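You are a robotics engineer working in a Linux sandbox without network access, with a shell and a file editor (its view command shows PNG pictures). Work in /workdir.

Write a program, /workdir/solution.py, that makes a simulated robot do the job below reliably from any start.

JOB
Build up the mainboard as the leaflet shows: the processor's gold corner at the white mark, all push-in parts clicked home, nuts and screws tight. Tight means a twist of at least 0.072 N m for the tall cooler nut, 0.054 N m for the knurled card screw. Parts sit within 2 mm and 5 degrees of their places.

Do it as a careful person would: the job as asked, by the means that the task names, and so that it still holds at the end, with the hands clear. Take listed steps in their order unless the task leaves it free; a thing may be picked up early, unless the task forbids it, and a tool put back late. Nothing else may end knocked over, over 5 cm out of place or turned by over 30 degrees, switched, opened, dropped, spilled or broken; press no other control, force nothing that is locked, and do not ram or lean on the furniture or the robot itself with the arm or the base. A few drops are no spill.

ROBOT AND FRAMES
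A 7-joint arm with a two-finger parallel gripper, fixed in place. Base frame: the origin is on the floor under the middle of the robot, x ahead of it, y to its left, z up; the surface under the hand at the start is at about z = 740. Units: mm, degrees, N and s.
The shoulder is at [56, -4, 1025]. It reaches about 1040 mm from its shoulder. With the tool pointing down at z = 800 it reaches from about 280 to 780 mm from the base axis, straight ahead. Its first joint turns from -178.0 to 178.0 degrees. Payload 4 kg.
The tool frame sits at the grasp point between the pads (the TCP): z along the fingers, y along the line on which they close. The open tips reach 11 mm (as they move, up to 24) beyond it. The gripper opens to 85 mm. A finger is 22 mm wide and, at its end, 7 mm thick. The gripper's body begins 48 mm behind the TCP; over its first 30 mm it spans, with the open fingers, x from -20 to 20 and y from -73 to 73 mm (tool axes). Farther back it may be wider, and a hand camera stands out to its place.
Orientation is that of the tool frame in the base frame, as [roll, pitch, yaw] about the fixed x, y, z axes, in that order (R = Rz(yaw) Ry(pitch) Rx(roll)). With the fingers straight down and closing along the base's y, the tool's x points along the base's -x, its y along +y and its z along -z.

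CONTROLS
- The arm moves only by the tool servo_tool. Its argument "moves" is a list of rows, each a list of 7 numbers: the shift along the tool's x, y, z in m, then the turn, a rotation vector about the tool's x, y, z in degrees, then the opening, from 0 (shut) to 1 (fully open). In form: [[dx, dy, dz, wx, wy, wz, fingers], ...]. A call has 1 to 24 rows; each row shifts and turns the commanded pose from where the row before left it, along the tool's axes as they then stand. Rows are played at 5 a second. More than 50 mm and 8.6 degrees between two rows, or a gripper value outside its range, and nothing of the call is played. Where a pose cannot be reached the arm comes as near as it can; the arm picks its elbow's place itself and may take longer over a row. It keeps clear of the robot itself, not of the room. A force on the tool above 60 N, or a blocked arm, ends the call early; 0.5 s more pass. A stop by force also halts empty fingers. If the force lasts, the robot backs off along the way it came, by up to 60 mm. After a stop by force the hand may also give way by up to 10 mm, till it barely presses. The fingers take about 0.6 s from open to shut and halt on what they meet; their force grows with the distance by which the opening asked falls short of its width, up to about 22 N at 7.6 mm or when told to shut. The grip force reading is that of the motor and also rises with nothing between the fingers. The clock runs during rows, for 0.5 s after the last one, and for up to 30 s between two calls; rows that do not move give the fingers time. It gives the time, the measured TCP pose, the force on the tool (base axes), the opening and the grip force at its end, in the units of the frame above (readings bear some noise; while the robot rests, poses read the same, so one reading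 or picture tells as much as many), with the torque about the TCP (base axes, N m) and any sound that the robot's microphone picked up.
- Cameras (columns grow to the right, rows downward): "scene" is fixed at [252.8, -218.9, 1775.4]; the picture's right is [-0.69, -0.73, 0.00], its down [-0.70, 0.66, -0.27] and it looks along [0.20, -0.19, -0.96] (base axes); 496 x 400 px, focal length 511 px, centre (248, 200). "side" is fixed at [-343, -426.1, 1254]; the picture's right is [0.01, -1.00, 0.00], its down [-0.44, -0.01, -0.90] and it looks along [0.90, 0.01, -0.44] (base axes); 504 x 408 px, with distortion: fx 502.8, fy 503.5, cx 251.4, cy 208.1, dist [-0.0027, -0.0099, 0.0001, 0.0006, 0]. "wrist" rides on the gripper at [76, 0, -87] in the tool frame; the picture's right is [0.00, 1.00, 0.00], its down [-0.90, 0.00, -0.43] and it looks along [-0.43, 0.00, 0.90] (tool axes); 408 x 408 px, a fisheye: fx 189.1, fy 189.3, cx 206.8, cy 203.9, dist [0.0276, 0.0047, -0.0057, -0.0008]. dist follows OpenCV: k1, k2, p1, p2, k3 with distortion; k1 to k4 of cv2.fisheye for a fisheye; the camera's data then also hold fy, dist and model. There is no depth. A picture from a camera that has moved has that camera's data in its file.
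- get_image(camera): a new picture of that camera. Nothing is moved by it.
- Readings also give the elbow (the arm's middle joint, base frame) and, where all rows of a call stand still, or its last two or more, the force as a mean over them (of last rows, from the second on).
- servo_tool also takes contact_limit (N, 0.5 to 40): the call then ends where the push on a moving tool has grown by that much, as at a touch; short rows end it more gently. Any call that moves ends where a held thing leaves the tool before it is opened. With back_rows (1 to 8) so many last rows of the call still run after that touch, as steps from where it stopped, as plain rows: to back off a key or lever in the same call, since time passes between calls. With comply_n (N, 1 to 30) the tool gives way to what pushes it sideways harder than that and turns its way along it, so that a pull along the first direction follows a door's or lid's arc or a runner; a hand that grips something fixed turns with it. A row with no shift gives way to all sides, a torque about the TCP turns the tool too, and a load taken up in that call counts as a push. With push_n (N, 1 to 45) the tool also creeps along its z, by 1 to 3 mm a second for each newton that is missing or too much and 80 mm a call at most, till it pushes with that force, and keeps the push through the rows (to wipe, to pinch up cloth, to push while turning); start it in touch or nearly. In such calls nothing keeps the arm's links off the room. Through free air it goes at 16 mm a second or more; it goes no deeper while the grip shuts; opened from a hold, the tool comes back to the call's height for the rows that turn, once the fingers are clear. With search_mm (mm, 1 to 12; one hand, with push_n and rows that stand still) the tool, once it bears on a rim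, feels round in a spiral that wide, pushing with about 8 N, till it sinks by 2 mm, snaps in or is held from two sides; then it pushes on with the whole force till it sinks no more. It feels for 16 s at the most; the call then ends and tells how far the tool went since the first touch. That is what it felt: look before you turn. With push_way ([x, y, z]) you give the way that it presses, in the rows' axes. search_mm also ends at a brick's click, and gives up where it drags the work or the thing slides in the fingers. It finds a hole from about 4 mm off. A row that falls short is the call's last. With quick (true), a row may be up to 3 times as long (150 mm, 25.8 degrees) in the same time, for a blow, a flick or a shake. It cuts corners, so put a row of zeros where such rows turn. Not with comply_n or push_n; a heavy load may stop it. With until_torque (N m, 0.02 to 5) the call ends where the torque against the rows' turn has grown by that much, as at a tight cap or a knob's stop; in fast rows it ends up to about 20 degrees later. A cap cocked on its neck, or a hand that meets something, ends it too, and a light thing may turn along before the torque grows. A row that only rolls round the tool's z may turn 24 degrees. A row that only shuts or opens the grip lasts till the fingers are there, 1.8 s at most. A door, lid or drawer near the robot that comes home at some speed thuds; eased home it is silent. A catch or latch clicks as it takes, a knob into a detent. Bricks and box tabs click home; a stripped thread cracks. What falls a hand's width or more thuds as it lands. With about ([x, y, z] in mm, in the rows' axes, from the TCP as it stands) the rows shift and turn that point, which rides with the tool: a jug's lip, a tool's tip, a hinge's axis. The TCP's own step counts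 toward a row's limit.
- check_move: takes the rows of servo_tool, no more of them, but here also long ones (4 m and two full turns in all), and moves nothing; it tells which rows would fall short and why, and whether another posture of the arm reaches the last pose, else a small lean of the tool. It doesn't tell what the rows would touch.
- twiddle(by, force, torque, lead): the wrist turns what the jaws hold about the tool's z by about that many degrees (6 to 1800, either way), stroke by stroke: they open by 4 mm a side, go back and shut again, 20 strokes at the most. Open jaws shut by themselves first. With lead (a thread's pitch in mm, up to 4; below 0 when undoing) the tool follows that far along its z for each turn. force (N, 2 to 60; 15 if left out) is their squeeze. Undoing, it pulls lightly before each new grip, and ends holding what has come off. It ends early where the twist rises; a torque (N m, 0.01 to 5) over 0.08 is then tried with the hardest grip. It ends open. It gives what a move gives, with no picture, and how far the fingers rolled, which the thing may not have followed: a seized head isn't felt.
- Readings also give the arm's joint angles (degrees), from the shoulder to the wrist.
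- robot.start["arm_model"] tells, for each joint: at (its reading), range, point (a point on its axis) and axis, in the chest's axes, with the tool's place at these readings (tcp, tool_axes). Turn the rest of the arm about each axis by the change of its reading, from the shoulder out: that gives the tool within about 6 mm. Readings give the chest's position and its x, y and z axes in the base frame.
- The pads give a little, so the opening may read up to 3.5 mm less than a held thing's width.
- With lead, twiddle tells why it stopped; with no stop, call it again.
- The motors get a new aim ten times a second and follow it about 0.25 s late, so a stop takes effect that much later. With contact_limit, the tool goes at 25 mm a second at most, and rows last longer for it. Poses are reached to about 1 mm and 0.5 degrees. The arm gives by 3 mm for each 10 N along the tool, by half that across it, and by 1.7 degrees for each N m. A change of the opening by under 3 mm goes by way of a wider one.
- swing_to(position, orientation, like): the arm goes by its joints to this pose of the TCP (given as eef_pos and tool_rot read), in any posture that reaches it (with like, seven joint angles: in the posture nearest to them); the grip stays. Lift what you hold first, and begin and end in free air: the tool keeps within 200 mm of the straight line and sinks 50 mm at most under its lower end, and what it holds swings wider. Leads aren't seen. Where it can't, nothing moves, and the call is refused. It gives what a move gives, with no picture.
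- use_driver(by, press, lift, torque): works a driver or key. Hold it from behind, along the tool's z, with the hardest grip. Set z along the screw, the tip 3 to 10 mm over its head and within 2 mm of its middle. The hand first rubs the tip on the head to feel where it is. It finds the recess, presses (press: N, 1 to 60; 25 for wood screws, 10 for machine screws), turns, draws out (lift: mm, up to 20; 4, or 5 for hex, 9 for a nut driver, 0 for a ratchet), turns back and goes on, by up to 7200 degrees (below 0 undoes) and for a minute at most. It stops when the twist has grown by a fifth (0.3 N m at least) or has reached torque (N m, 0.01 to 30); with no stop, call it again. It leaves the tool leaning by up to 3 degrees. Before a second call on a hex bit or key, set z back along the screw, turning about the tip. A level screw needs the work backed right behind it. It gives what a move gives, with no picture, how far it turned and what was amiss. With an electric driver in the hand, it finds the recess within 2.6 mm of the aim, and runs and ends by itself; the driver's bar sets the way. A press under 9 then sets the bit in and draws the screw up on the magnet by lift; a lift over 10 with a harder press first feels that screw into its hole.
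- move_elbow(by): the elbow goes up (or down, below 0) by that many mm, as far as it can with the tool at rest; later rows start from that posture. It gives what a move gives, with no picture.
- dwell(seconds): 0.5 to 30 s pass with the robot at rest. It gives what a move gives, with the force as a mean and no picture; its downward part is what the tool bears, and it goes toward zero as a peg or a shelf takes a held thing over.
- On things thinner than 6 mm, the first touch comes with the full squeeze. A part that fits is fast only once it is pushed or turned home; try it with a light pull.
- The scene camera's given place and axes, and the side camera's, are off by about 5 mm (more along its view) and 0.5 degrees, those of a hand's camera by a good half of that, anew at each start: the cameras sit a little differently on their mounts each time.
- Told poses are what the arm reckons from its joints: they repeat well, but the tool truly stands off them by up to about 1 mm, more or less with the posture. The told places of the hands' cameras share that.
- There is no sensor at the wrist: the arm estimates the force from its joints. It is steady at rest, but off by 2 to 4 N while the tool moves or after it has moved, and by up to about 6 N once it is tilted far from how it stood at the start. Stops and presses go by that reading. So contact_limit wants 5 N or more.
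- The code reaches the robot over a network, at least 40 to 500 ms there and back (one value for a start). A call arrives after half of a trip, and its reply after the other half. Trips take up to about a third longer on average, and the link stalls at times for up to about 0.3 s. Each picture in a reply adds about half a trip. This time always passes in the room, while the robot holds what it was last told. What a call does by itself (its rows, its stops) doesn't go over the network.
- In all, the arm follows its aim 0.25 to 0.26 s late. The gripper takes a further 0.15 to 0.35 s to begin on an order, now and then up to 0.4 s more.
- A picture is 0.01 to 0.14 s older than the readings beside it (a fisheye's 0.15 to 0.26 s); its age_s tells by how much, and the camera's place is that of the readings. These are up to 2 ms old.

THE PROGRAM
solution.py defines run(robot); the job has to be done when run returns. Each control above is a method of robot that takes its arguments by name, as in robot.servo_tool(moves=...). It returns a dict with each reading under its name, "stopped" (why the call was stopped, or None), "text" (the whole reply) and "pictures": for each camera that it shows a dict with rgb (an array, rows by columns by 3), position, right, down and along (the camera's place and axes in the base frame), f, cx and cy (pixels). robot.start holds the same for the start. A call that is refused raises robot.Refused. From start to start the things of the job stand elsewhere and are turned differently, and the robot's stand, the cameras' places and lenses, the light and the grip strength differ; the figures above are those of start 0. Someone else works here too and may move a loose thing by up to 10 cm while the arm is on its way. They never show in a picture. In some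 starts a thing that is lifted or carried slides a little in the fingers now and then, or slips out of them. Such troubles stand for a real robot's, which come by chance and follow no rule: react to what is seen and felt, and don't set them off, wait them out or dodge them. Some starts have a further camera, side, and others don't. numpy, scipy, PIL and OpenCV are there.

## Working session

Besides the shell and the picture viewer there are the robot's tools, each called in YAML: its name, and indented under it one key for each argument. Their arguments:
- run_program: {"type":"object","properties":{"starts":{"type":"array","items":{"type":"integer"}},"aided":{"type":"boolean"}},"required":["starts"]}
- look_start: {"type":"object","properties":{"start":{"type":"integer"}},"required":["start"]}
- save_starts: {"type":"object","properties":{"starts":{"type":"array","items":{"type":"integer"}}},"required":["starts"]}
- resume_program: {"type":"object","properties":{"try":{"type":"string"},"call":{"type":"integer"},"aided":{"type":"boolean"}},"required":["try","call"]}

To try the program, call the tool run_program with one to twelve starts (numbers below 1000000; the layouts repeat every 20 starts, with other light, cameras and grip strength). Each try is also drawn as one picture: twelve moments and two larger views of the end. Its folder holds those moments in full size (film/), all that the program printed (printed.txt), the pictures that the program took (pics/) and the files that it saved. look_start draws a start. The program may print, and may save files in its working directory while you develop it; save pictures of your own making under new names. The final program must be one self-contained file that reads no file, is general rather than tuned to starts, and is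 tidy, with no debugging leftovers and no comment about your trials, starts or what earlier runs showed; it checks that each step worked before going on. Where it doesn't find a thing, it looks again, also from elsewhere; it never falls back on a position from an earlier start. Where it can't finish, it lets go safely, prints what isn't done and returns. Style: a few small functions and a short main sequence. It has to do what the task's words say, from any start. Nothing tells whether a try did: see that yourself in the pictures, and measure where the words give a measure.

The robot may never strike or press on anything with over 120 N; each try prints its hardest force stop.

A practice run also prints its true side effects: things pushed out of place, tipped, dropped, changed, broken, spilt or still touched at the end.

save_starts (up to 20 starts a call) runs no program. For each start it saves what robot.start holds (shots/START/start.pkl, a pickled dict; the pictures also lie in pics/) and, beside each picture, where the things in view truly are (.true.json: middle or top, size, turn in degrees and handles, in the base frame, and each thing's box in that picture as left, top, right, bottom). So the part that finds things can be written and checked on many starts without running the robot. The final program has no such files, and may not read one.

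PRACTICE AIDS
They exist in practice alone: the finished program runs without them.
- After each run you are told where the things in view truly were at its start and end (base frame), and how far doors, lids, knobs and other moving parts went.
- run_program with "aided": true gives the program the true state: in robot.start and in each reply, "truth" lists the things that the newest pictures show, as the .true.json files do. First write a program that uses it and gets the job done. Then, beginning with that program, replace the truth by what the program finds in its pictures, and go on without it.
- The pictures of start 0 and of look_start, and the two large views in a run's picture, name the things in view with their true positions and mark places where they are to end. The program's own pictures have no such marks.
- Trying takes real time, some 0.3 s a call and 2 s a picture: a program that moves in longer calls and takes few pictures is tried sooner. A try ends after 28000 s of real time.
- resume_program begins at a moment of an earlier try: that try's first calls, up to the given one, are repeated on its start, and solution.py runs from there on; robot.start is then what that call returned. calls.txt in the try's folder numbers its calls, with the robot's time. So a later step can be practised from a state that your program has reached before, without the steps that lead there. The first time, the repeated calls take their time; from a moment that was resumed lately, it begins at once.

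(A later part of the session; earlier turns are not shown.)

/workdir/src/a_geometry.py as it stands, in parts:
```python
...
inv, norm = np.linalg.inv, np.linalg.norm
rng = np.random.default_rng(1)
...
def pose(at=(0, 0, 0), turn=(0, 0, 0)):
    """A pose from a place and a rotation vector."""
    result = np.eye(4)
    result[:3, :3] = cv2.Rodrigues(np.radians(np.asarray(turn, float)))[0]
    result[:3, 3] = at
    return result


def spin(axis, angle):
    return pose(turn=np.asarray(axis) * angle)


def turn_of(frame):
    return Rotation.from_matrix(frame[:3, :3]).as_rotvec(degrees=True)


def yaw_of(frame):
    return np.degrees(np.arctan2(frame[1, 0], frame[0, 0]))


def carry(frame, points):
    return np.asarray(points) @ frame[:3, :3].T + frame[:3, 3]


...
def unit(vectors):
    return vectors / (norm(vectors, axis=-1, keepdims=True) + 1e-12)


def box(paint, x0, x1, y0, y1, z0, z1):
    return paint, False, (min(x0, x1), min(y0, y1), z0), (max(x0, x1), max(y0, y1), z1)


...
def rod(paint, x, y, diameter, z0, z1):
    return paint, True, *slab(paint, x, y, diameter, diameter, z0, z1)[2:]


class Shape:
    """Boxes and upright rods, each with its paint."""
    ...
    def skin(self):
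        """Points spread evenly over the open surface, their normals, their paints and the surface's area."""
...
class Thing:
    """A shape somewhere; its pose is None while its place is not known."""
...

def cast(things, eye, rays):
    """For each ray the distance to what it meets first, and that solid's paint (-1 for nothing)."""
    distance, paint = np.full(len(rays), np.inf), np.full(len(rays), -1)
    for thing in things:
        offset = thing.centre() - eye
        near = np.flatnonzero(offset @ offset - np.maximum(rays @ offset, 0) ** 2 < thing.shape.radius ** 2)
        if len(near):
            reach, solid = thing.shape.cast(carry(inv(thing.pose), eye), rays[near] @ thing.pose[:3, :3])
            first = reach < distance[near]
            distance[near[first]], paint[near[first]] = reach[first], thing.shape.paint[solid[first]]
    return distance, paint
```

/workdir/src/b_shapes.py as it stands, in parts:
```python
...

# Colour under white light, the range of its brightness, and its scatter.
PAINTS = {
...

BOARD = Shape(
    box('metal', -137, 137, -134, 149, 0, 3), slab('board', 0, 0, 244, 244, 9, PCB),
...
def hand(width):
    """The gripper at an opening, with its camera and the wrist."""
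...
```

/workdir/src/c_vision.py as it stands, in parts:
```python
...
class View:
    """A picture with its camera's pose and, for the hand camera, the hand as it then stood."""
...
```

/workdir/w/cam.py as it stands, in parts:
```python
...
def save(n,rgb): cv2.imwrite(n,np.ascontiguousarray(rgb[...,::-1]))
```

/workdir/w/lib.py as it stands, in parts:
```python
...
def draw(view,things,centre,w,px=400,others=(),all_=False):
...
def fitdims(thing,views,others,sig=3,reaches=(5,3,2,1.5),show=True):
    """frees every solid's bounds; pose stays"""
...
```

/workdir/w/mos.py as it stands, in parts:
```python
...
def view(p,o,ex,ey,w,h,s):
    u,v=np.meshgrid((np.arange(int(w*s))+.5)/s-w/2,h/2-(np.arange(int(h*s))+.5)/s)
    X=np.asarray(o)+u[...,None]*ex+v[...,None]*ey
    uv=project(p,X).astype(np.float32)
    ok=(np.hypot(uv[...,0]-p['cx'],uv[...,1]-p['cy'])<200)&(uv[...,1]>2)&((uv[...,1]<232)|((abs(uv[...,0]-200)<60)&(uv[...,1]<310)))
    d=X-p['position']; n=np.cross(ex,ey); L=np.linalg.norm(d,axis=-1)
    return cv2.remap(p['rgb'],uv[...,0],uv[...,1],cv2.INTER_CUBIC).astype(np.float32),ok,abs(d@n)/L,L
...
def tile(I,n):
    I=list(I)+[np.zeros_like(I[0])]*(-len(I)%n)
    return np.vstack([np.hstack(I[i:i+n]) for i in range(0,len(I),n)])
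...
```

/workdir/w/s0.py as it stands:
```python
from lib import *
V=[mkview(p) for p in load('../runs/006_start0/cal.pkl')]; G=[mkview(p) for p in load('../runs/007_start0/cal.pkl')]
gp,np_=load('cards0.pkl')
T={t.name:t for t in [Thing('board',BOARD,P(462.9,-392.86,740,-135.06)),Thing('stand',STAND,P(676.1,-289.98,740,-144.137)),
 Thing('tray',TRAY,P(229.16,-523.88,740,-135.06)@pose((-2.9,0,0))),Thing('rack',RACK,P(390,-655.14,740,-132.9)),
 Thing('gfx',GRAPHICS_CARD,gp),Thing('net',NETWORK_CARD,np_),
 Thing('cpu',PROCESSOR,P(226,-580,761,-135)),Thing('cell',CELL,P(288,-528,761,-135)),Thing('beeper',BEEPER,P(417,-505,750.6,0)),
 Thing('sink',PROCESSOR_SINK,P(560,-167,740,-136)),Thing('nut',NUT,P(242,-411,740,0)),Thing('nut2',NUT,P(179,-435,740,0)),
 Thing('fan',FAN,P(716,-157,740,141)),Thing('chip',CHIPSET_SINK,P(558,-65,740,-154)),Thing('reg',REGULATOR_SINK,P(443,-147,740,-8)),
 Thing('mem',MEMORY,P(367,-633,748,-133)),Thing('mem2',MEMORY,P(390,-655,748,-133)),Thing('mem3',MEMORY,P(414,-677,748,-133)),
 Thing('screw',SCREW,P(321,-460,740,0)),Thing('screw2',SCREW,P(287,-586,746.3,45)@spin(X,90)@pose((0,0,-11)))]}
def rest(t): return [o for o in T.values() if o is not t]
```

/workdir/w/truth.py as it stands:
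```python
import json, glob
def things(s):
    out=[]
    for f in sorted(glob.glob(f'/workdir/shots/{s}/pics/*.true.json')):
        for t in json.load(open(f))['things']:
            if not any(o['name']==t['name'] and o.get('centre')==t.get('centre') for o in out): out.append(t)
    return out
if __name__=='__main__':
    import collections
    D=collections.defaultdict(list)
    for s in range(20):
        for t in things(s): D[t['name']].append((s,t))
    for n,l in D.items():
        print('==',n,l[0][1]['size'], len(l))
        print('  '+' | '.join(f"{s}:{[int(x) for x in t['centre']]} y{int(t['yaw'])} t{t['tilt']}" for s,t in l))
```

```bash
cd /workdir/w; cat > m7.py <<'E'
from s0 import *
def local(v):
    w=View(v.lens); w.image=v.image
    return w
# bring views into the tool frame with the mean mount
M=[inv(v.hand.pose)@v.pose for v in V]; m=np.mean(M,0); print(m,np.std(M,0)[:3,3])
W=[]
for v in V[28:58]:
    w=local(v); w.pose=m.copy(); W.append(w)
h=Thing('hand',hand(85),np.eye(4)); f=fitdims(h,W,[],1.5,(3,2,1.5))
I=[draw(w,[f],np.array([0,s*46,-10.]),90,500) for w,s in ((W[0],1),(W[2],-1))]
for k in (22,23,24,26):
    w=local(G[k]); w.pose=m.copy(); g=G[k].lens['grip']; print(g)
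    I.append(draw(w,[Thing('hand',hand(g),np.eye(4))],np.array([0,0,-10.]),130,500))
save('t2.png',tile(I,3))
E
python3 m7.py
```

```text
[[ -0.    -0.9   -0.43  75.73]
 [  1.    -0.    -0.     4.29]
 [ -0.    -0.43   0.9  -82.11]
 [  0.     0.     0.     1.  ]] [1.01 0.6  0.37]
hand q 0.19
  0 black  -38.0? 38.0? | -42.0? 42.2? | -138.0? -64.5?  c [-0.   0.1] [76.  84.2]
  1 black  55.0? 100.0? | -22.0? 22.0? | -135.0? -88.0?  c [77.5  0. ] [45. 44.]
  2 white  -48.0? 100.0? | -48.0? 48.0? | -185.0? -135.0?  c [26.  0.] [148.  96.]
  3 white  -52.0? 52.0? | -52.0? 52.0? | -350.0? -185.0?  c [0. 0.] [104. 104.]
  4 black  -10.4? 8.9? | -50.5? -42.1? | -26.3? 10.2?  c [ -0.7 -46.3] [19.2  8.4]
  5 black  -8.0? 6.9? | -55.6? -50.0? | -26.8? 1.9?  c [ -0.5 -52.8] [14.9  5.6]
  6 black  -14.0? 13.8? | -74.0? -43.3? | -46.8? -26.1?  c [ -0.1 -58.6] [27.8 30.6]
  7 black  -20.0? 19.8? | -56.8? -22.5? | -64.0? -41.1?  c [ -0.1 -39.7] [39.8 34.3]
  8 black  -14.0? 14.0? | -73.6? -42.5? | -96.0? -46.8?  c [ -0.  -58.1] [28.  31.1]
  9 black  -10.9? 10.5? | 42.8? 49.7? | -26.3? 10.9?  c [-0.2 46.3] [21.5  6.9]
  10 black  -8.0? 8.0? | 50.0? 55.3? | -26.8? 2.9?  c [-0.  52.7] [16.   5.3]
  11 black  -14.0? 13.2? | 43.3? 74.0? | -46.8? -27.0?  c [-0.4 58.7] [27.2 30.6]
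  12 black  -20.0? 19.5? | 24.4? 54.9? | -64.0? -40.1?  c [-0.2 39.7] [39.5 30.5]
  13 black  -14.0? 13.1? | 42.5? 72.8? | -96.0? -46.8?  c [-0.4 57.7] [27.1 30.3]
64.0
42.0
21.1
0.0
```

View /workdir/w/t2.png

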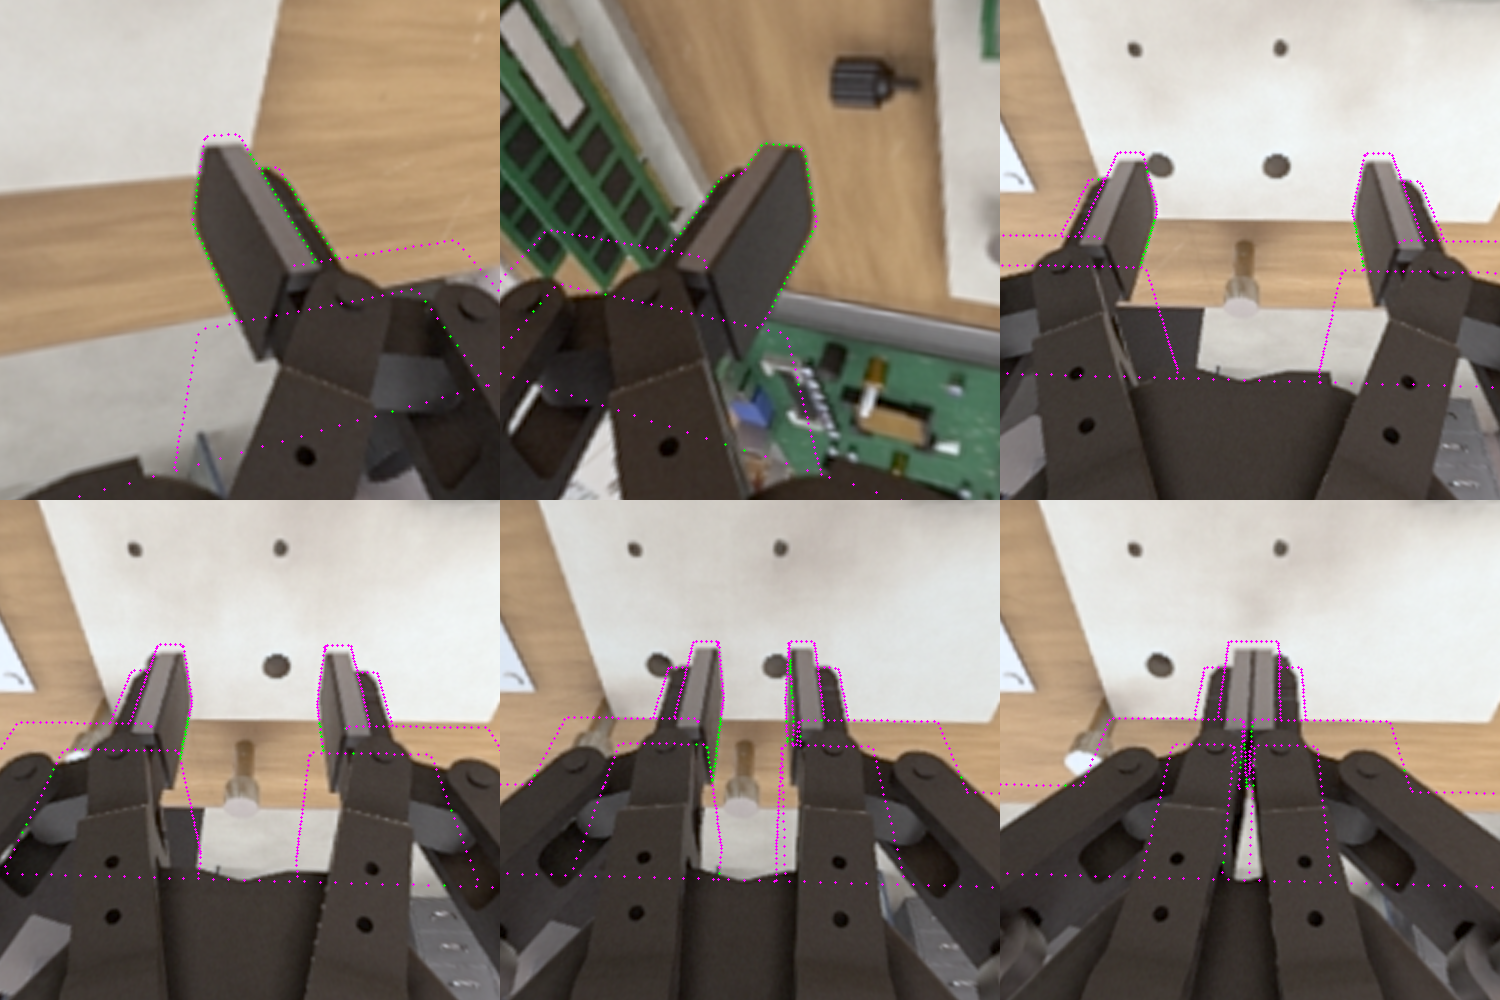

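```bash
cd /workdir; python3 - <<'E'
p='/workdir/src/b_shapes.py'; s=open(p).read()
a=s.index('# Colour under white'); b=s.index('PCB = ')
s=s[:a]+'''# Each paint under white light: in shadow, as it mostly looks, at its brightest, and its scatter.
PAINTS = {
    'any': ((0, 0, 0), (110, 105, 95), (330, 330, 330), 30),
    'wood': ((90, 68, 48), (145, 113, 82), (195, 158, 118), 4),
    'white': ((75, 72, 66), (200, 198, 196), (260, 260, 260), 4),
    'metal': ((65, 63, 66), (165, 166, 177), (255, 260, 270), 5),
    'chrome': ((30, 34, 26), (97, 81, 64), (170, 170, 175), 12),
    'fins': ((20, 17, 15), (100, 95, 92), (210, 214, 228), 7),
    'black': ((5, 4, 3), (41, 40, 42), (80, 80, 86), 4),
    'board': ((32, 50, 40), (54, 86, 69), (80, 118, 96), 4),
    'green': ((27, 52, 34), (59, 108, 77), (88, 148, 108), 5),
    'blue': ((4, 15, 42), (41, 61, 119), (95, 125, 198), 6),
    'red': ((43, 6, 2), (105, 30, 28), (165, 56, 54), 7),
    'gold': ((90, 70, 10), (195, 158, 59), (250, 262, 190), 11),
    'brass': ((52, 25, 0), (120, 82, 27), (235, 218, 145), 8),
    'cream': ((55, 50, 40), (122, 114, 96), (205, 203, 190), 7),
}
'''+s[b:]
s=s.replace("BOARD = Shape(","""TABLE = Shape(box('wood', 0, 1200, 0, 700, -25, 0), step=10)
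LEAFLET = Shape(box('white', -210, 210, 0, 2, 0, 300), step=6)
BOARD = Shape(""",1)
open(p,'w').write(s)

p='/workdir/src/a_geometry.py'; s=open(p).read()
s=s.replace('''def cast(things, eye, rays):''','''def gap(one, other):
    """How far apart two things are at least, taking rods for boxes; below zero they overlap."""
    apart = norm(one.centre() - other.centre()) - one.shape.radius - other.shape.radius
    if apart > 20:
        return apart
    a, b = one.pose[:3, :3], other.pose[:3, :3]
    axes = np.vstack([a.T, b.T, np.cross(a.T[:, None], b.T).reshape(9, 3)])
    axes = unit(axes[norm(axes, axis=1) > 0.01]).T
    middles = [carry(thing.pose, thing.shape.middle) @ axes for thing in (one, other)]
    spans = [thing.shape.half @ abs(thing.pose[:3, :3].T @ axes) for thing in (one, other)]
    return (abs(middles[0][:, None] - middles[1]) - spans[0][:, None] - spans[1]).max(2).min()


def cast(things, eye, rays):''')
open(p,'w').write(s)
E
cat > src/c_vision.py <<'E'
# ---------------------------------------------------------------- pictures

@lru_cache
def paint_odds():
    """For each colour code and paint, the log odds that this paint shows that colour, against just anything."""
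    colours, table = np.indices((64, 64, 64), np.float32).reshape(3, -1).T * 4 + 2, []
    for dark, usual, bright, scatter in PAINTS.values():
        offset, density = colours - np.float32(usual), 0
        for way in np.float32([dark, bright]) - np.float32(usual):
            along = np.maximum(offset @ way / (way @ way), 0)
            aside = ((offset - along[:, None] * way) ** 2).sum(1) / scatter ** 2
            density = np.maximum(density, 1 / (1 + 1.5 * along ** 2) ** 3 / (1 + aside / 4) ** 3 * (along > 0))
        table.append((density + 1e-12) / density.sum())
    return np.log(0.1 + 0.9 * np.array(table).T / table[0][:, None]).clip(max=4.5).astype(np.float32)


def colour_code(colours):
    return (colours.clip(0, 255).astype(np.int32) // 4) @ np.int32([4096, 64, 1])


def sample(image, pixels):
    pixels = pixels.astype(np.float32)
    return cv2.remap(image, pixels[..., 0], pixels[..., 1], cv2.INTER_CUBIC, borderMode=cv2.BORDER_REPLICATE)


class View:
    """A picture of the hand camera, with the camera's pose and the hand as it then stood."""

    def __init__(self, picture, hand, mount, gain):
        self.lens, self.hand, self.layers = picture, hand, {}
        self.told = pose(picture['position'])
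        left, _, right = np.linalg.svd(np.array([picture['right'], picture['down'], picture['along']]).T)
        self.told[:3, :3] = left @ right
        self.focal, self.middle = np.float32([picture['f'], picture['fy']]), np.float32([picture['cx'], picture['cy']])
        self.correct(mount, gain)

    def correct(self, mount, gain):
        """Applies what is known about the camera's true place and about the light."""
        self.pose = self.told @ mount
        self.eye, self.layers, self.image = self.pose[:3, 3], {}, self.lens['rgb'] * np.float32(gain)
        self.image[self.lens['rgb'].min(2) > 235] = 240
        self.code = colour_code(self.image).ravel()

    def bend(self, angle):
        k, square = self.lens['dist'], np.minimum(angle * angle, 1.7)
        return 1 + square * (k[0] + square * (k[1] + square * (k[2] + square * k[3])))

    def pixels(self, local):
        across = np.sqrt(local[..., 0] ** 2 + local[..., 1] ** 2) + 1e-6
        angle = np.arctan2(across, local[..., 2])
        return local[..., :2] * (angle * self.bend(angle) / across)[..., None] * self.focal + self.middle

    def project(self, points):
        return self.pixels((points - self.eye) @ self.pose[:3, :3])

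    def shows(self, pixels):
        size = self.image.shape[1]
        return ((pixels > 3) & (pixels < (size - 4, 0.76 * size))).all(-1) & (norm(pixels - self.middle, axis=-1) < 0.5 * size)

    def index(self, pixels):
        size = self.image.shape[1]
        pixels = (pixels + 0.5).astype(np.int32).clip(0, size - 1)
        return pixels[..., 1] * size + pixels[..., 0]

    def layer(self, thing):
        """The pixels that a thing covers, with their distances and paints."""
        key = thing.shape, thing.pose.tobytes()
        if key not in self.layers:
            pixels = np.indices(self.image.shape[:2])[::-1].reshape(2, -1).T
            shown = np.flatnonzero(self.shows(pixels))
            flat = (pixels[shown] - self.middle) / self.focal
            angle = norm(flat, axis=1) / self.bend(norm(flat, axis=1) / self.bend(norm(flat, axis=1)))
            rays = np.c_[unit(flat) * np.sin(angle)[:, None], np.cos(angle)] @ self.pose[:3, :3].T
            distance, paint = cast([thing], self.eye, rays)
            self.layers[key] = shown[paint >= 0], np.float32(distance[paint >= 0]), np.int8(paint[paint >= 0])
        return self.layers[key]

    def render(self, things):
        """For each pixel the distance and the paint that these things would give."""
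        pixels = np.indices(self.image.shape[:2])[::-1].reshape(2, -1).T
        depth, paint = np.where(self.shows(pixels), np.float32(1e4), np.float32(0)), np.zeros(len(pixels), int)
        for thing in [*things, self.hand]:
            where, distance, paints = self.layer(thing)
            first = distance < depth[where]
            depth[where[first]], paint[where[first]] = distance[first], paints[first] * (thing is not self.hand)
        return depth, paint

    def explained(self, things):
        """For each pixel the distance to these things, and how well they account for its colour."""
        depth, paint = self.render(things)
        row = self.image.shape[1]
        return depth, np.max([paint_odds()[self.code, np.roll(paint, s)] for s in (0, 1, -1, row, -row)], axis=0)


def white_balance(views, things):
    """The gains that give the table and the board their usual colours."""
    paint, colours = np.hstack([v.render(things)[1] for v in views]), np.vstack([v.lens['rgb'].reshape(-1, 3) for v in views])
    seen = [np.median(colours[paint == list(PAINTS).index(name)], axis=0) for name in ('wood', 'board')]
    return np.add(PAINTS['wood'][1], PAINTS['board'][1]) / np.add(*seen)


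# ---------------------------------------------------------------- finding shapes by colour

class Finder:
    """Rates poses of a shape by how much better the views are explained with it than without."""

    def __init__(self, shape, views, others):
        self.shape, self.views, self.backgrounds = shape, views, [view.explained(others) for view in views]

    def rate(self, poses, count=600):
        """The gain in log odds for each pose, and the number of pixels that it covers."""
        points, normals, paints, area = self.shape.skin()
        points, normals, paints = np.float32(points[:count]), np.float32(normals[:count]), paints[:count]
        gain, cover = np.zeros(len(poses)), np.zeros(len(poses))
        for view, (depth, background) in zip(self.views, self.backgrounds):
            local = np.float32(inv(view.pose) @ poses)
            centres = local[:, :3, :3] @ self.shape.centre + local[:, :3, 3]
            near = view.shows(view.pixels(centres)) | (norm(centres, axis=1) < 5 * self.shape.radius)
            turns, shifts = local[near, :3, :3], local[near, None, :3, 3]
            spots = points @ turns.transpose(0, 2, 1) + shifts
            facing = -(shifts @ turns)[:, 0] @ normals.T - (points * normals).sum(1)
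            distance, where = np.sqrt(np.einsum('ijk,ijk->ij', spots, spots)), view.index(view.pixels(spots))
            weight = np.maximum(facing, 0) / distance ** 3 * (distance < depth[where] + 4) * view.focal.prod() * area / len(points)
            gain[near] += (weight * (paint_odds()[view.code[where], paints] - background[where])).sum(1)
            cover[near] += weight.sum(1)
        return gain, cover

    def likely(self, spots, count):
        """A choice among spots, mostly of those where the views show the shape's paints unexplained."""
        shares = np.bincount(self.shape.skin()[2], minlength=len(PAINTS)) / len(self.shape.skin()[2])
        odds, seen = np.zeros(len(spots)), np.zeros(len(spots))
        for view, (depth, background) in zip(self.views, self.backgrounds):
            where = view.index(view.project(spots))
            shown = norm(spots - view.eye, axis=1) < depth[where] + 10
            odds += shown * (np.log(np.exp(paint_odds()[view.code[where]]) @ shares) - background[where])
            seen += shown
        chance = np.maximum(odds / (seen + 0.5), 0) ** 2 + 1e-5
        return spots[rng.choice(len(spots), count, p=chance / chance.sum())]

    def climb(self, poses, freedom, rounds=12):
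        """Keeps the best of many poses and improves each by ever smaller random moves; the best come first."""
        poses = poses[np.argsort(-self.rate(poses, 100)[0])[:64]]
        for n, scale in enumerate(np.geomspace(1, 0.08, rounds)):
            moves = rng.normal(size=(len(poses), 24, 6)) * freedom * scale * (rng.random((len(poses), 24, 6)) < 0.6)
            moves[:, 0] = 0
            tried, centres = np.repeat(poses[:, None], 24, 1), (poses[:, :3, :3] @ self.shape.centre + poses[:, :3, 3])[:, None]
            turns = Rotation.from_rotvec(moves[..., 3:].reshape(-1, 3), degrees=True).as_matrix().reshape(-1, 24, 3, 3)
            tried[..., :3, :3] = turns @ tried[..., :3, :3]
            tried[..., :3, 3] = centres + moves[..., :3] - tried[..., :3, :3] @ self.shape.centre
            gains = self.rate(tried.reshape(-1, 4, 4), 150 + 60 * n)[0].reshape(-1, 24)
            order = np.argsort(-gains.max(1))[:max(4, int(0.72 * len(poses)))]
            poses = tried[order, gains.argmax(1)[order]]
        return poses


# ---------------------------------------------------------------- fitting shapes to edges

@dataclass
class Edges:
    """Points on a thing's edges in one view, with the edges that the picture shows across each of them."""
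    points: np.ndarray
    solid: np.ndarray
    slope: np.ndarray
    offsets: np.ndarray
    strength: np.ndarray

    def match(self, moved, blur):
        """What is left to the likeliest edge after a move in pixels, and how much that counts."""
        left = self.offsets - moved[:, None]
        weight = self.strength / (1 + (left / blur) ** 2) ** 2
        best = np.arange(len(left)), weight.argmax(1)
        return left[best], weight[best]

    def slopes(self, about):
        """Pixels across the edge for each mm of shift and each degree of turn about a point."""
        return np.c_[self.slope, np.radians(np.cross(self.points - about, self.slope))]


def find_edges(view, thing, others, reach):
    """Searches the picture across the thing's visible edges, up to `reach` pixels either way."""
    rows = thing.shape.edges(carry(inv(thing.pose), view.eye))
    points, solid = carry(thing.pose, rows[:, :3]), rows[:, 6].astype(int)
    rays, scene = unit(points - view.eye), [thing, *others]
    sideways, distance = np.cross(rays, rows[:, 3:6] @ thing.pose[:3, :3].T), norm(points - view.eye, axis=1)
    seen = view.shows(view.project(points)) & (norm(sideways, axis=1) > 0.25)
    seen[seen] = cast(scene, view.eye, rays[seen])[0] > distance[seen] - 0.4
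    points, solid, rays, sideways, distance = (a[seen] for a in (points, solid, rays, unit(sideways), distance))
    (near, before), (far, after) = (cast(scene, view.eye, unit(rays + s * sideways / view.focal[0])) for s in (-0.8, 0.8))
    seen = (before != after) | (abs(np.minimum(near, 1e4) - np.minimum(far, 1e4)) > 0.04 * distance)
    points, solid, rays, sideways, paints = (a[seen] for a in (points, solid, rays, sideways, np.c_[before, after].clip(0)))
    pixels = view.project(points)
    motion = np.stack([view.project(points + 0.01 * axis) - pixels for axis in np.eye(3)], 2) / 0.01
    along = unit(np.einsum('nij,nj->ni', motion, np.cross(sideways, rays)))
    across = along[:, ::-1] * (1, -1)
    across *= np.sign(np.einsum('ni,nij,nj->n', across, motion, sideways))[:, None]
    steps = np.arange(-reach - 1.5, reach + 1.6, 0.5)
    lines = pixels[:, None] + steps[:, None] * across[:, None]
    colours = np.zeros((*lines.shape[:2], 3), np.float32)
    if len(lines):
        colours = sum(sample(view.image, lines + s * along[:, None]) for s in (-1, 0, 1)) / 3
    rise = norm(colours[:, 3:-1] - colours[:, 1:-3], axis=2)
    left, top, right = rise[:, :-2], rise[:, 1:-1], rise[:, 2:]
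    offsets = steps[3:-3] + 0.25 * (left - right) / np.minimum(left - 2 * top + right, -1e-6)
    fits = [0.3 + 0.7 / (1 + 0.6 * np.exp(-paint_odds()[colour_code(side), paint[:, None]]))
            for side, paint in zip((colours[:, :-6], colours[:, 6:]), paints.T)]
    strength = ((top >= left) & (top > right)) * top ** 2 / (top ** 2 + 10 ** 2) * fits[0] * fits[1]
    return Edges(points, solid, np.einsum('ni,nij->nj', across, motion), offsets, strength)


def solve(edges, slopes, stiffness, drift, reach):
    """The change of some unknowns that best brings the edges onto those of the picture, against a spring."""
    change, every = np.zeros(len(drift)), np.vstack(slopes)
    for blur in np.geomspace(max(reach * 0.7, 0.7), 0.7, 10):
        left, weight = (np.concatenate(a) for a in zip(*(e.match(s @ change, blur) for e, s in zip(edges, slopes))))
        weighted = every.T * weight / blur ** 2
        change += np.linalg.solve(weighted @ every + stiffness, weighted @ left - stiffness @ (drift + change))
    return change, weight


def fit(thing, views, others, slack, reaches=(5, 2.5, 1.5), axes=np.eye(3)):
    """Moves the thing onto its edges in the views and tells how well they agree, from 0 to 1.

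    `slack` is how far it is expected to be off: along and about the given axes."""
    both = np.kron(np.eye(2), axes)
    stiffness, drift = both @ np.diag(1 / np.square(slack)) @ both.T, np.zeros(6)
    for reach in reaches:
        edges, centre = [find_edges(view, thing, [*others, view.hand], reach) for view in views], thing.centre()
        if sum(len(e.points) for e in edges) < 10:
            return 0.0
        change, weight = solve(edges, [e.slopes(centre) for e in edges], stiffness, drift, reach)
        thing.pose = pose(centre + change[:3], change[3:]) @ pose(-centre) @ thing.pose
        drift += change
    return weight.mean()


E
cat > src/d_arm.py <<'E'
# ---------------------------------------------------------------- the arm

UPPER_ARM, FOREARM, WRIST = 420.8, 314.3, 309.5
OPEN = 85


def pointing_down(yaw):
    """The tool straight down, with the camera on the side that `yaw` points to."""
    return spin(Z, yaw + 180) @ spin(Y, 180)


class Arm:
    """Keeps the pose that the arm was last told and what it last read."""

    def __init__(self, robot):
        self.robot, self.opening, self.heard = robot, OPEN, ''
        self.shoulder = np.add(robot.start['chest position'], robot.start['arm_model']['point'][0] * (X + Y))
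        self.read(robot.start)
        self.aim = self.tcp

    def read(self, reply):
        self.reply, self.width, self.force = reply, reply['grip_width'], np.array(reply['ft_force'])
        self.heard += reply['text']
        self.tcp = pose(reply['eef_pos'])
        self.tcp[:3, :3] = Rotation.from_euler('xyz', reply['tool_rot'], degrees=True).as_matrix()

    def posture(self, tool):
        """The joint angles for a tool pose with the elbow up, and how awkward they are: infinite out of reach."""
        wrist = tool[:3, 3] - WRIST * tool[:3, 2] - self.shoulder
        reach = norm(wrist)
        if not 290 < reach < UPPER_ARM + FOREARM - 6:
            return None, np.inf
        elbow = np.arccos((reach ** 2 - UPPER_ARM ** 2 - FOREARM ** 2) / (2 * UPPER_ARM * FOREARM))
        lean = np.arccos(wrist[2] / reach) - np.arcsin(FOREARM * np.sin(elbow) / reach)
        swing, lean, elbow = np.degrees([np.arctan2(wrist[1], wrist[0]), lean, elbow])
        rest = (spin(Z, swing) @ spin(Y, lean + elbow))[:3, :3].T @ tool[:3, :3] * (-1, -1, 1)
        roll, bend, twist = np.degrees([np.arctan2(rest[1, 2], rest[0, 2]), np.arccos(rest[2, 2].clip(-1, 1)),
                                        np.arctan2(rest[2, 1], -rest[2, 0])])
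        if abs(roll) > 125:
            roll, bend, twist = roll - 180 * np.sign(roll), -bend, twist - 180 * np.sign(twist)
        if abs(bend) > 110 or abs(twist) > 160:
            return None, np.inf
        strain = max(abs(twist) - 100, 0) / 30 + max(25 - abs(bend), 0) / 10 + max(abs(bend) - 95, 0) / 10 + max(reach - 715, 0) / 14
        return [swing, lean, 0, elbow, -roll, bend, -twist], strain

    def play(self, rows, **options):
        for first in range(0, len(rows), 24):
            self.read(self.robot.servo_tool(moves=rows[first:first + 24], **options))
            if self.reply['stopped']:
                break

    def glide(self, *targets, step=45, **options):
        """Straight moves through the targets; tells whether the last was reached."""
        rows = []
        for target in targets:
            shift, turn = target[:3, 3] - self.aim[:3, 3], turn_of(inv(self.aim) @ target)
            count = int(max(norm(shift) / step, norm(turn) / 8)) + 1
            for n in range(count):
                axes = (self.aim @ pose(turn=turn * n / count))[:3, :3]
                rows.append([*map(float, shift @ axes / count / 1000), *map(float, turn / count), float(self.opening / OPEN)])
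            self.aim = target
        self.play(rows, **options)
        arrived = not self.reply['stopped'] and norm((self.tcp - self.aim)[:3, 3]) < 6
        if not arrived:
            self.aim = self.tcp
        return arrived

    def swing(self, target):
        """A move by the joints, which also sets the elbow up again."""
        angles = Rotation.from_matrix(target[:3, :3]).as_euler('xyz', degrees=True)
        self.read(self.robot.swing_to(position=target[:3, 3].tolist(), orientation=angles.tolist(),
                                      like=[float(angle) for angle in self.posture(target)[0]]))
        self.aim = target

    def grip(self, opening):
        self.opening = min(max(opening, 0), OPEN)
        self.play([[0, 0, 0, 0, 0, 0, float(self.opening / OPEN)]] * 3)

    def settle(self):
        self.read(self.robot.dwell(seconds=0.5))
        self.aim = self.tcp

    def hand(self):
        return Thing('hand', hand(round(self.width)), self.tcp)

    def within_reach(self, tool):
        """The pose itself, or the nearest one toward or away from the robot that the arm reaches with ease."""
        outward = unit((tool[:3, 3] - WRIST * tool[:3, 2] - self.shoulder) * (X + Y))
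        options = [pose(outward * shift) @ tool for shift in sorted(range(-400, 200, 10), key=abs)]
        return min(options, key=lambda option: 60 * self.posture(option)[1] + norm((option - tool)[:3, 3]))


E
cat > w/lib.py <<'E'
import glob,pickle,sys,time
for _f in sorted(glob.glob('/workdir/src/[a-y]_*.py')): exec(compile(open(_f).read(),_f,'exec'))
from cam import save
from mos import tile
from truth import things as truth_things
np.set_printoptions(precision=2,suppress=True,linewidth=170)
def load(f): return pickle.load(open(f,'rb'))
def mkview(p):
    t,R=p['tcp']; T=pose(t); T[:3,:3]=R
    return View(p,Thing('hand',hand(round(p['grip'])),T),np.eye(4),(1,1.09,1.23))
def draw(view,things,centre,w,px=400,others=(),hand=True):
    centre=np.asarray(centre,float)
    d=unit(centre-view.eye); up=-view.pose[:3,1]; ex=unit(np.cross(d,up)); ey=np.cross(ex,d)
    u,v=np.meshgrid((np.arange(px)+.5)/px*w-w/2,w/2-(np.arange(px)+.5)/px*w)
    im=sample(view.image,view.project(centre+u[...,None]*ex+v[...,None]*ey))
    im=(255*(im/255).clip(0,1)**.75).astype(np.uint8)
    for t in things:
        e=find_edges(view,t,[o for o in [*things,*others]+[view.hand]*hand if o is not t],1.5)
        r=e.points-view.eye; r=r*(norm(centre-view.eye)/(r@d))[:,None]+view.eye-centre
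        wt=e.match(np.zeros(len(r)),.7)[1] if len(r) else []
        for q,k in zip(r,wt):
            cv2.circle(im,(int((q@ex/w+.5)*px),int((.5-q@ey/w)*px)),1,(0,255,0) if k>.3 else (255,0,255),-1)
    return im
def over(view,things,scale=1):
    im=cv2.resize((255*(view.image/255).clip(0,1)**.75).astype(np.uint8)[:320],None,fx=scale,fy=scale,interpolation=cv2.INTER_CUBIC)
    for t in things:
        e=find_edges(view,t,[o for o in [*things,view.hand] if o is not t],1.5)
        wt=e.match(np.zeros(len(e.points)),.7)[1] if len(e.points) else []
        for q,k in zip(((view.project(e.points)+.5)*scale).astype(int),wt):
            if q[1]<len(im): im[q[1],q[0]]=(0,255,0) if k>.3 else (255,0,255)
    return im
def label(im,t): cv2.putText(im,str(t),(3,14),0,.5,(255,255,0)); return im
def near(V,Xp,n=4):
    o=[(norm(Xp-v.eye),i) for i,v in enumerate(V) if norm(v.project(np.array(Xp,float))-[206,204])<175 and (v.project(np.array(Xp,float))[1]<220 or abs(v.project(np.array(Xp,float))[0]-200)<45 and v.project(np.array(Xp,float))[1]<290)]
    return [V[i] for _,i in sorted(o)[:n]]
def fitdims(thing,views,others,sig=3,reaches=(5,3,2,1.5),show=True,hand=True):
    """frees every solid's bounds; pose stays"""
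    sh=thing.shape; names=list(PAINTS); M=len(sh.low); lo,hi=sh.low.copy(),sh.high.copy(); drift=np.zeros(6*M)
    for reach in reaches:
        s=Shape(*[(names[p],r,l,h) for p,r,l,h in zip(sh.paint,sh.rod,lo,hi)],step=sh.step); t=Thing('',s,thing.pose)
        E=[find_edges(v,t,[*others]+[v.hand]*hand,reach) for v in views]; SL=[]
        for e in E:
            f=((carry(inv(t.pose),e.points)-s.low[e.solid])/(2*s.half[e.solid])); g=e.slope@t.pose[:3,:3]
            J=np.zeros((len(f),M,6)); J[np.arange(len(f)),e.solid]=np.c_[g*(1-f),g*f]; SL.append(J.reshape(len(f),6*M))
        K=np.eye(6*M)/sig**2
        for m in range(M):
            if s.half[m,2]<.2:
                a=np.zeros(6*M);a[6*m+2]=1;a[6*m+5]=-1;K+=np.outer(a,a)*1e4
            if s.rod[m]:
                a=np.zeros(6*M);a[6*m+np.array([0,3,1,4])]=[-1,1,1,-1];K+=np.outer(a,a)*1e4
        c,w=solve(E,SL,K,drift,reach); drift+=c; c=c.reshape(M,6); lo+=c[:,:3]; hi+=c[:,3:]; hi=np.maximum(hi,lo+.05)
    A=np.vstack(SL); sd=np.sqrt(np.diag(inv(A.T*w@A/.49+K))).reshape(M,6)
    if show:
        print(thing.name,'q',w.mean().round(2))
        for m in range(M):
            f=lambda v,k:('%.1f'%v)+('?' if sd[m,k]>.3 else '')
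            print(' ',m,names[sh.paint[m]],'rod' if sh.rod[m] else '', ' | '.join(f(lo[m,k],k)+' '+f(hi[m,k],k+3) for k in range(3)))
    return Thing(thing.name,Shape(*[(names[p],r,l,h) for p,r,l,h in zip(sh.paint,sh.rod,lo,hi)],step=sh.step),thing.pose)
def P(x,y,z,yaw): return pose((x,y,z),(0,0,yaw))
class Fake:
    def __init__(s,n): s.start=load(f'/workdir/shots/{n}/start.pkl')
E
cat > w/t1.py <<'E'
from lib import *
I=[]
t=time.time();paint_odds();print(time.time()-t)
for s in range(20):
    arm=Arm(Fake(s)); pic=arm.reply['pictures']['wrist']
    if s in (0,12,4): print(np.round(arm.posture(arm.tcp)[0],1),arm.reply['joint angles'])
    rgb=pic['rgb'].reshape(-1,3); gain=200/np.percentile(rgb,95,axis=0)
    v=View(pic,arm.hand(),np.eye(4),gain)
    t=time.time()
    F=Finder(BOARD,[v],[])
    spots=np.c_[rng.uniform(-800,800,(40000,2)),np.full(40000,750)]
    sp=F.likely(spots,4000); poses=np.array([P(*p[:2],740,rng.uniform(0,360)) for p in sp])
    poses=F.climb(poses,(30,30,0,0,0,15))
    b=Thing('b',BOARD,poses[0]); g,c=F.rate(poses); q=fit(b,[v],[],(10,10,5,.5,.5,3))
    print(s,gain,b.pose[:3,3],round(yaw_of(b.pose),1),(g/c)[0].round(2),c[0].round(),q.round(2),round(time.time()-t,1))
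    I.append(label(over(v,[b]),s)[:,20:390])
save('t2.png',tile(I,5))
E
cd w; python3 t1.py
```

```text
0.41243958473205566
[ -45.    15.7    0.    89.7   -0.    74.5 -135. ] [-43.4, 15.7, 2.3, 89.8, -0.6, 74.5, -134.2]
0 [0.93 1.02 1.15] [ 462.37 -397.59  744.27] -134.8 1.03 20988.0 0.45 0.5
1 [0.94 1.03 1.13] [ 355.78 -428.75  738.03] -134.8 1.19 21254.0 0.49 0.6
2 [0.89 0.94 1.04] [ -22.34 -132.85  746.81] 33.4 0.98 15731.0 0.03 0.8
3 [0.86 0.98 1.18] [142.29 -49.82 736.01] -108.4 0.94 16510.0 0.04 0.7
[-121.2   12.7    0.    84.5    0.1   83.   -58.9] [-121.0, 12.7, 0.5, 84.5, 0.0, 83.0, -58.6]
4 [0.83 0.9  0.99] [-135.27 -249.84  733.85] 89.4 0.81 22631.0 0.05 0.7
5 [0.88 0.99 1.12] [178.98  44.42 739.93] 169.0 1.1 7255.0 0.03 0.6
6 [1.09 1.17 1.3 ] [197.97 -13.83 738.36] -110.0 0.92 23179.0 0.04 0.6
7 [0.84 0.94 1.05] [190.87 -19.   741.01] -114.9 0.8 20140.0 0.05 0.6
8 [1.1  1.14 1.32] [225.58 -43.29 740.09] -79.6 0.86 16405.0 0.05 0.4
9 [1.14 1.17 1.31] [196.27  16.02 736.52] -103.8 0.97 18769.0 0.04 0.3
10 [0.89 0.98 1.15] [ 396.12 -328.19  744.09] -134.9 0.97 29425.0 0.29 0.4
11 [1.08 1.15 1.23] [ 353.76 -358.92  736.38] -134.8 1.11 18579.0 0.39 0.7
[ -60.6   16.2    0.    81.3   -0.    82.5 -119.4] [-60.9, 16.2, -0.2, 81.3, 0.0, 82.5, -119.3]
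12 [0.89 0.94 1.02] [  64.27 -169.16  743.68] 164.3 0.7 18526.0 0.04 0.4
13 [1.03 1.09 1.25] [201.53 -12.98 740.65] -104.3 0.97 20695.0 0.07 0.6
14 [1.11 1.16 1.23] [ 356.5  -429.5   731.04] -135.1 0.88 17519.0 0.44 0.5
15 [1.03 1.08 1.15] [  15.17 -147.36  739.3 ] 127.8 0.98 17358.0 0.07 0.6
16 [1.01 1.07 1.17] [ 117.96 -133.07  740.53] -134.6 0.93 16867.0 0.08 0.5
17 [0.94 0.99 1.09] [  19.54 -156.86  740.16] 132.5 1.01 17576.0 0.07 0.4
18 [1.02 1.08 1.17] [  59.12 -150.27  736.8 ] 135.7 0.93 18828.0 0.08 0.3
19 [0.96 1.13 1.31] [  17.07 -140.99  739.97] 120.6 0.94 18949.0 0.04 0.4
```

View /workdir/w/t2.png

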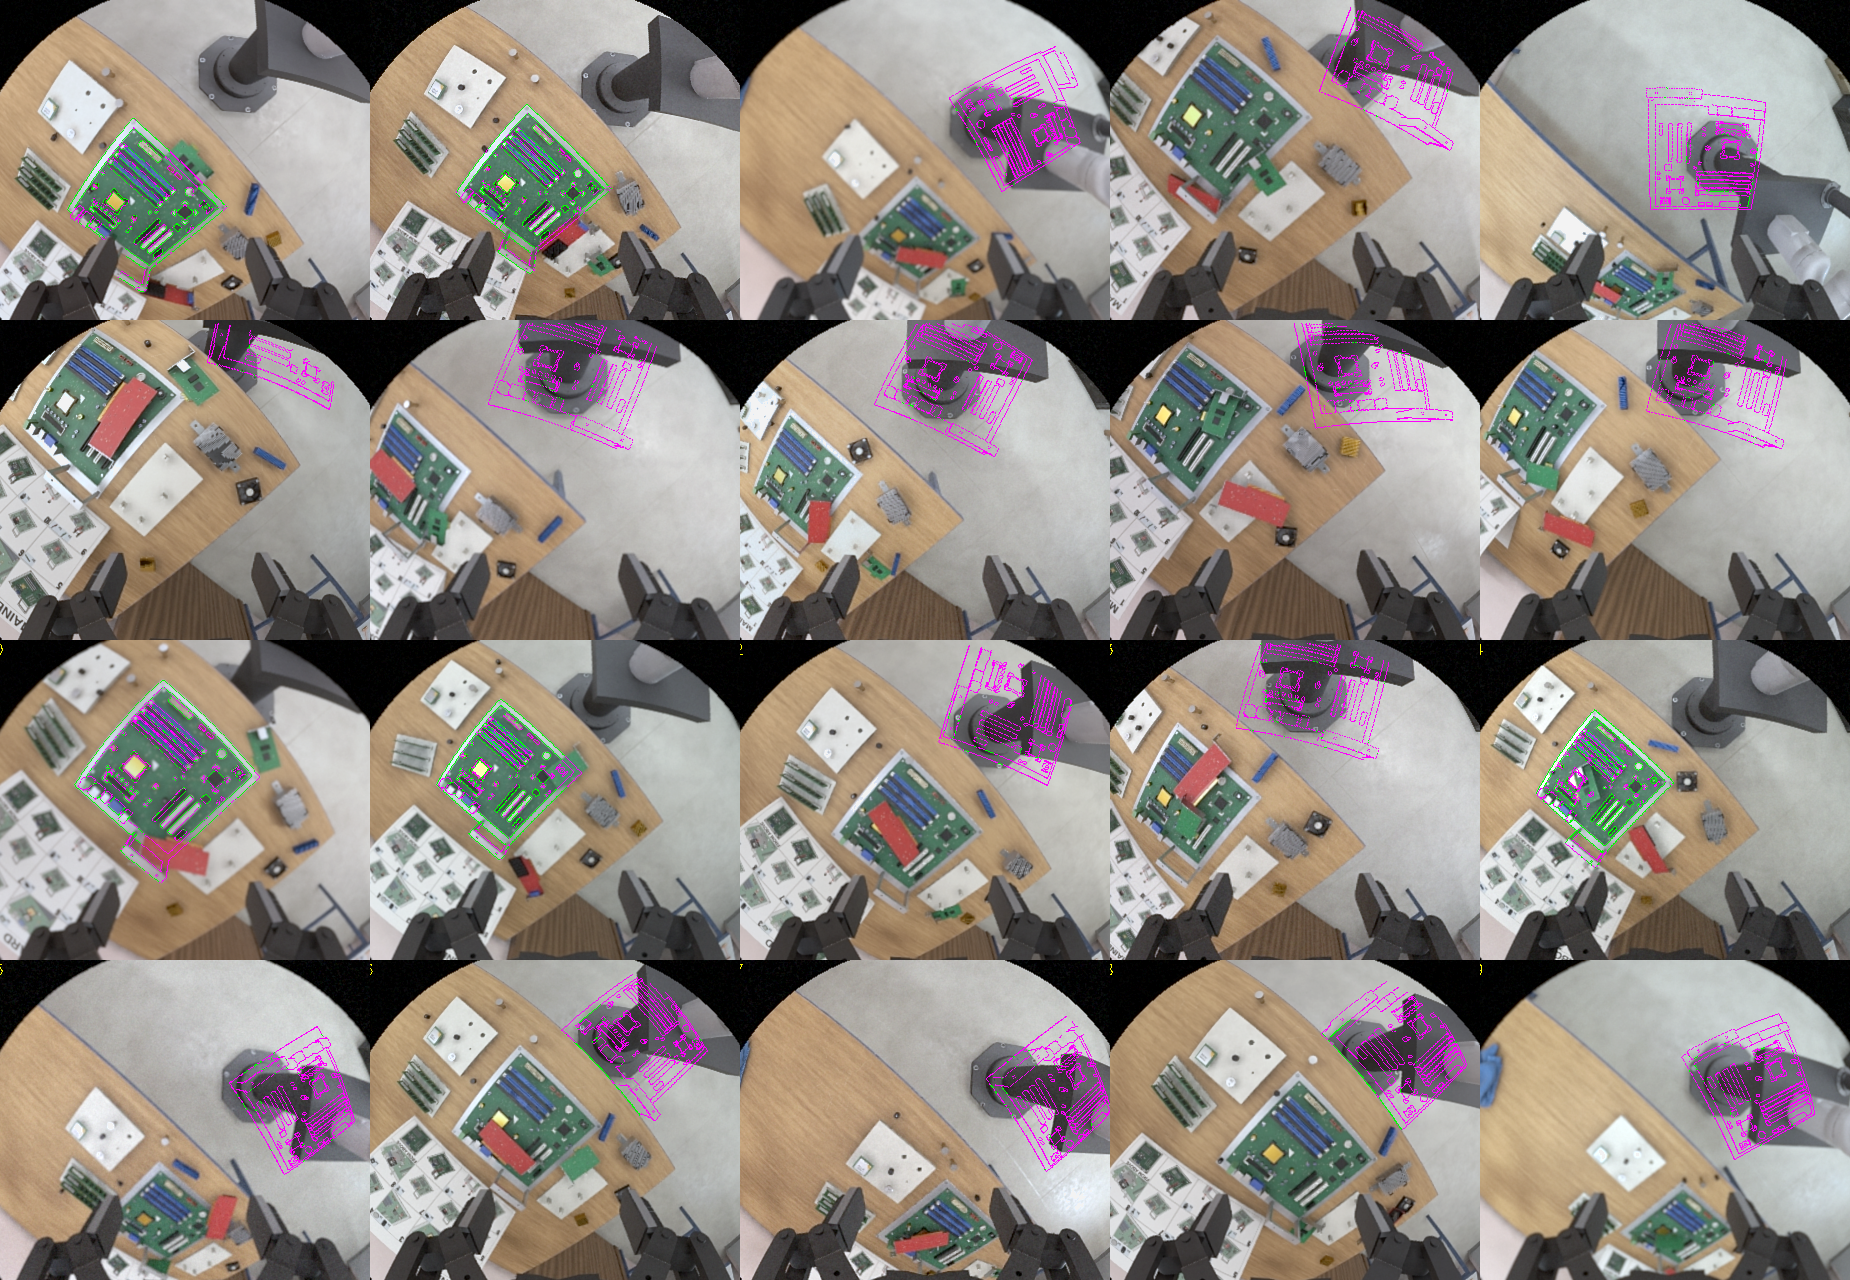

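```bash
cd /workdir; python3 - <<'E'
p='/workdir/src/c_vision.py'; s=open(p).read()
s=s.replace("""    return np.log(0.1 + 0.9 * np.array(table).T / table[0][:, None]).clip(max=4.5).astype(np.float32)""",
"""    table[0] = (2 * table[0] + table[1] + np.mean(table, axis=0)) / 4
    return np.log(0.1 + 0.9 * np.array(table).T / table[0][:, None]).astype(np.float32)""")
open(p,'w').write(s)
p='/workdir/src/b_shapes.py'; s=open(p).read()
s=s.replace("""    'wood': ((90""","""    'grey': ((0, 0, 0), (110, 108, 108), (300, 300, 300), 6),
    'wood': ((90""")
open(p,'w').write(s)
E
cd w; python3 t1.py | cut -c1-90
```

```text
0.26575326919555664
[ -45.    15.7    0.    89.7   -0.    74.5 -135. ] [-43.4, 15.7, 2.3, 89.8, -0.6, 74.5, -1
0 [0.93 1.02 1.15] [ 462.39 -397.61  744.21] -134.8 0.47 20874.0 0.42 0.3
1 [0.94 1.03 1.13] [ 355.78 -428.76  737.98] -134.8 0.6 21207.0 0.47 0.3
2 [0.89 0.94 1.04] [-279.85   41.81  739.68] -132.4 0.83 3177.0 0.02 0.2
3 [0.86 0.98 1.18] [ 289.81 -430.3   729.51] -135.1 0.56 25236.0 0.37 0.3
[-121.2   12.7    0.    84.5    0.1   83.   -58.9] [-121.0, 12.7, 0.5, 84.5, 0.0, 83.0, -5
4 [0.83 0.9  0.99] [-493.87 -121.75  739.68] -146.2 0.4 8539.0 0.02 0.2
5 [0.88 0.99 1.12] [ 530.42 -879.81  737.15] -67.8 0.22 1827.0 0.1 0.2
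6 [1.09 1.17 1.3 ] [ 835.21 -547.86  734.06] 47.7 0.69 2167.0 0.08 0.2
7 [0.84 0.94 1.05] [ 874.99 -712.24  734.53] 101.4 0.57 1942.0 0.1 0.2
8 [1.1  1.14 1.32] [ 346.04 -855.54  738.37] 150.2 1.11 369.0 0.1 0.2
9 [1.14 1.17 1.31] [ 429.4  -846.71  738.76] -64.0 0.7 1890.0 0.14 0.2
10 [0.89 0.98 1.15] [ 750.89 -625.5   735.44] 79.5 0.45 4640.0 0.05 0.3
11 [1.08 1.15 1.23] [ 353.77 -358.91  736.4 ] -134.8 0.64 18582.0 0.38 0.3
[ -60.6   16.2    0.    81.3   -0.    82.5 -119.4] [-60.9, 16.2, -0.2, 81.3, 0.0, 82.5, -1
12 [0.89 0.94 1.02] [ 747.91 -786.97  735.92] -80.0 0.87 150.0 0.13 0.2
13 [1.03 1.09 1.25] [459.07 649.36 741.62] -177.7 0.6 1820.0 0.04 0.2
14 [1.11 1.16 1.23] [ 877.64 -657.49  741.22] 108.2 1.48 489.0 0.14 0.2
15 [1.03 1.08 1.15] [-79.64 140.64 741.02] -90.7 0.42 2772.0 0.06 0.2
16 [1.01 1.07 1.17] [ 351.68 -426.74  736.93] -134.9 0.19 20161.0 0.41 0.3
17 [0.94 0.99 1.09] [388.6  -15.48 740.59] 85.7 0.5 5339.0 0.07 0.2
18 [1.02 1.08 1.17] [ 323.95 -396.29  739.55] -135.0 0.51 22534.0 0.41 0.3
19 [0.96 1.13 1.31] [122.69 333.29 744.08] 173.2 0.67 3037.0 0.05 0.2
```

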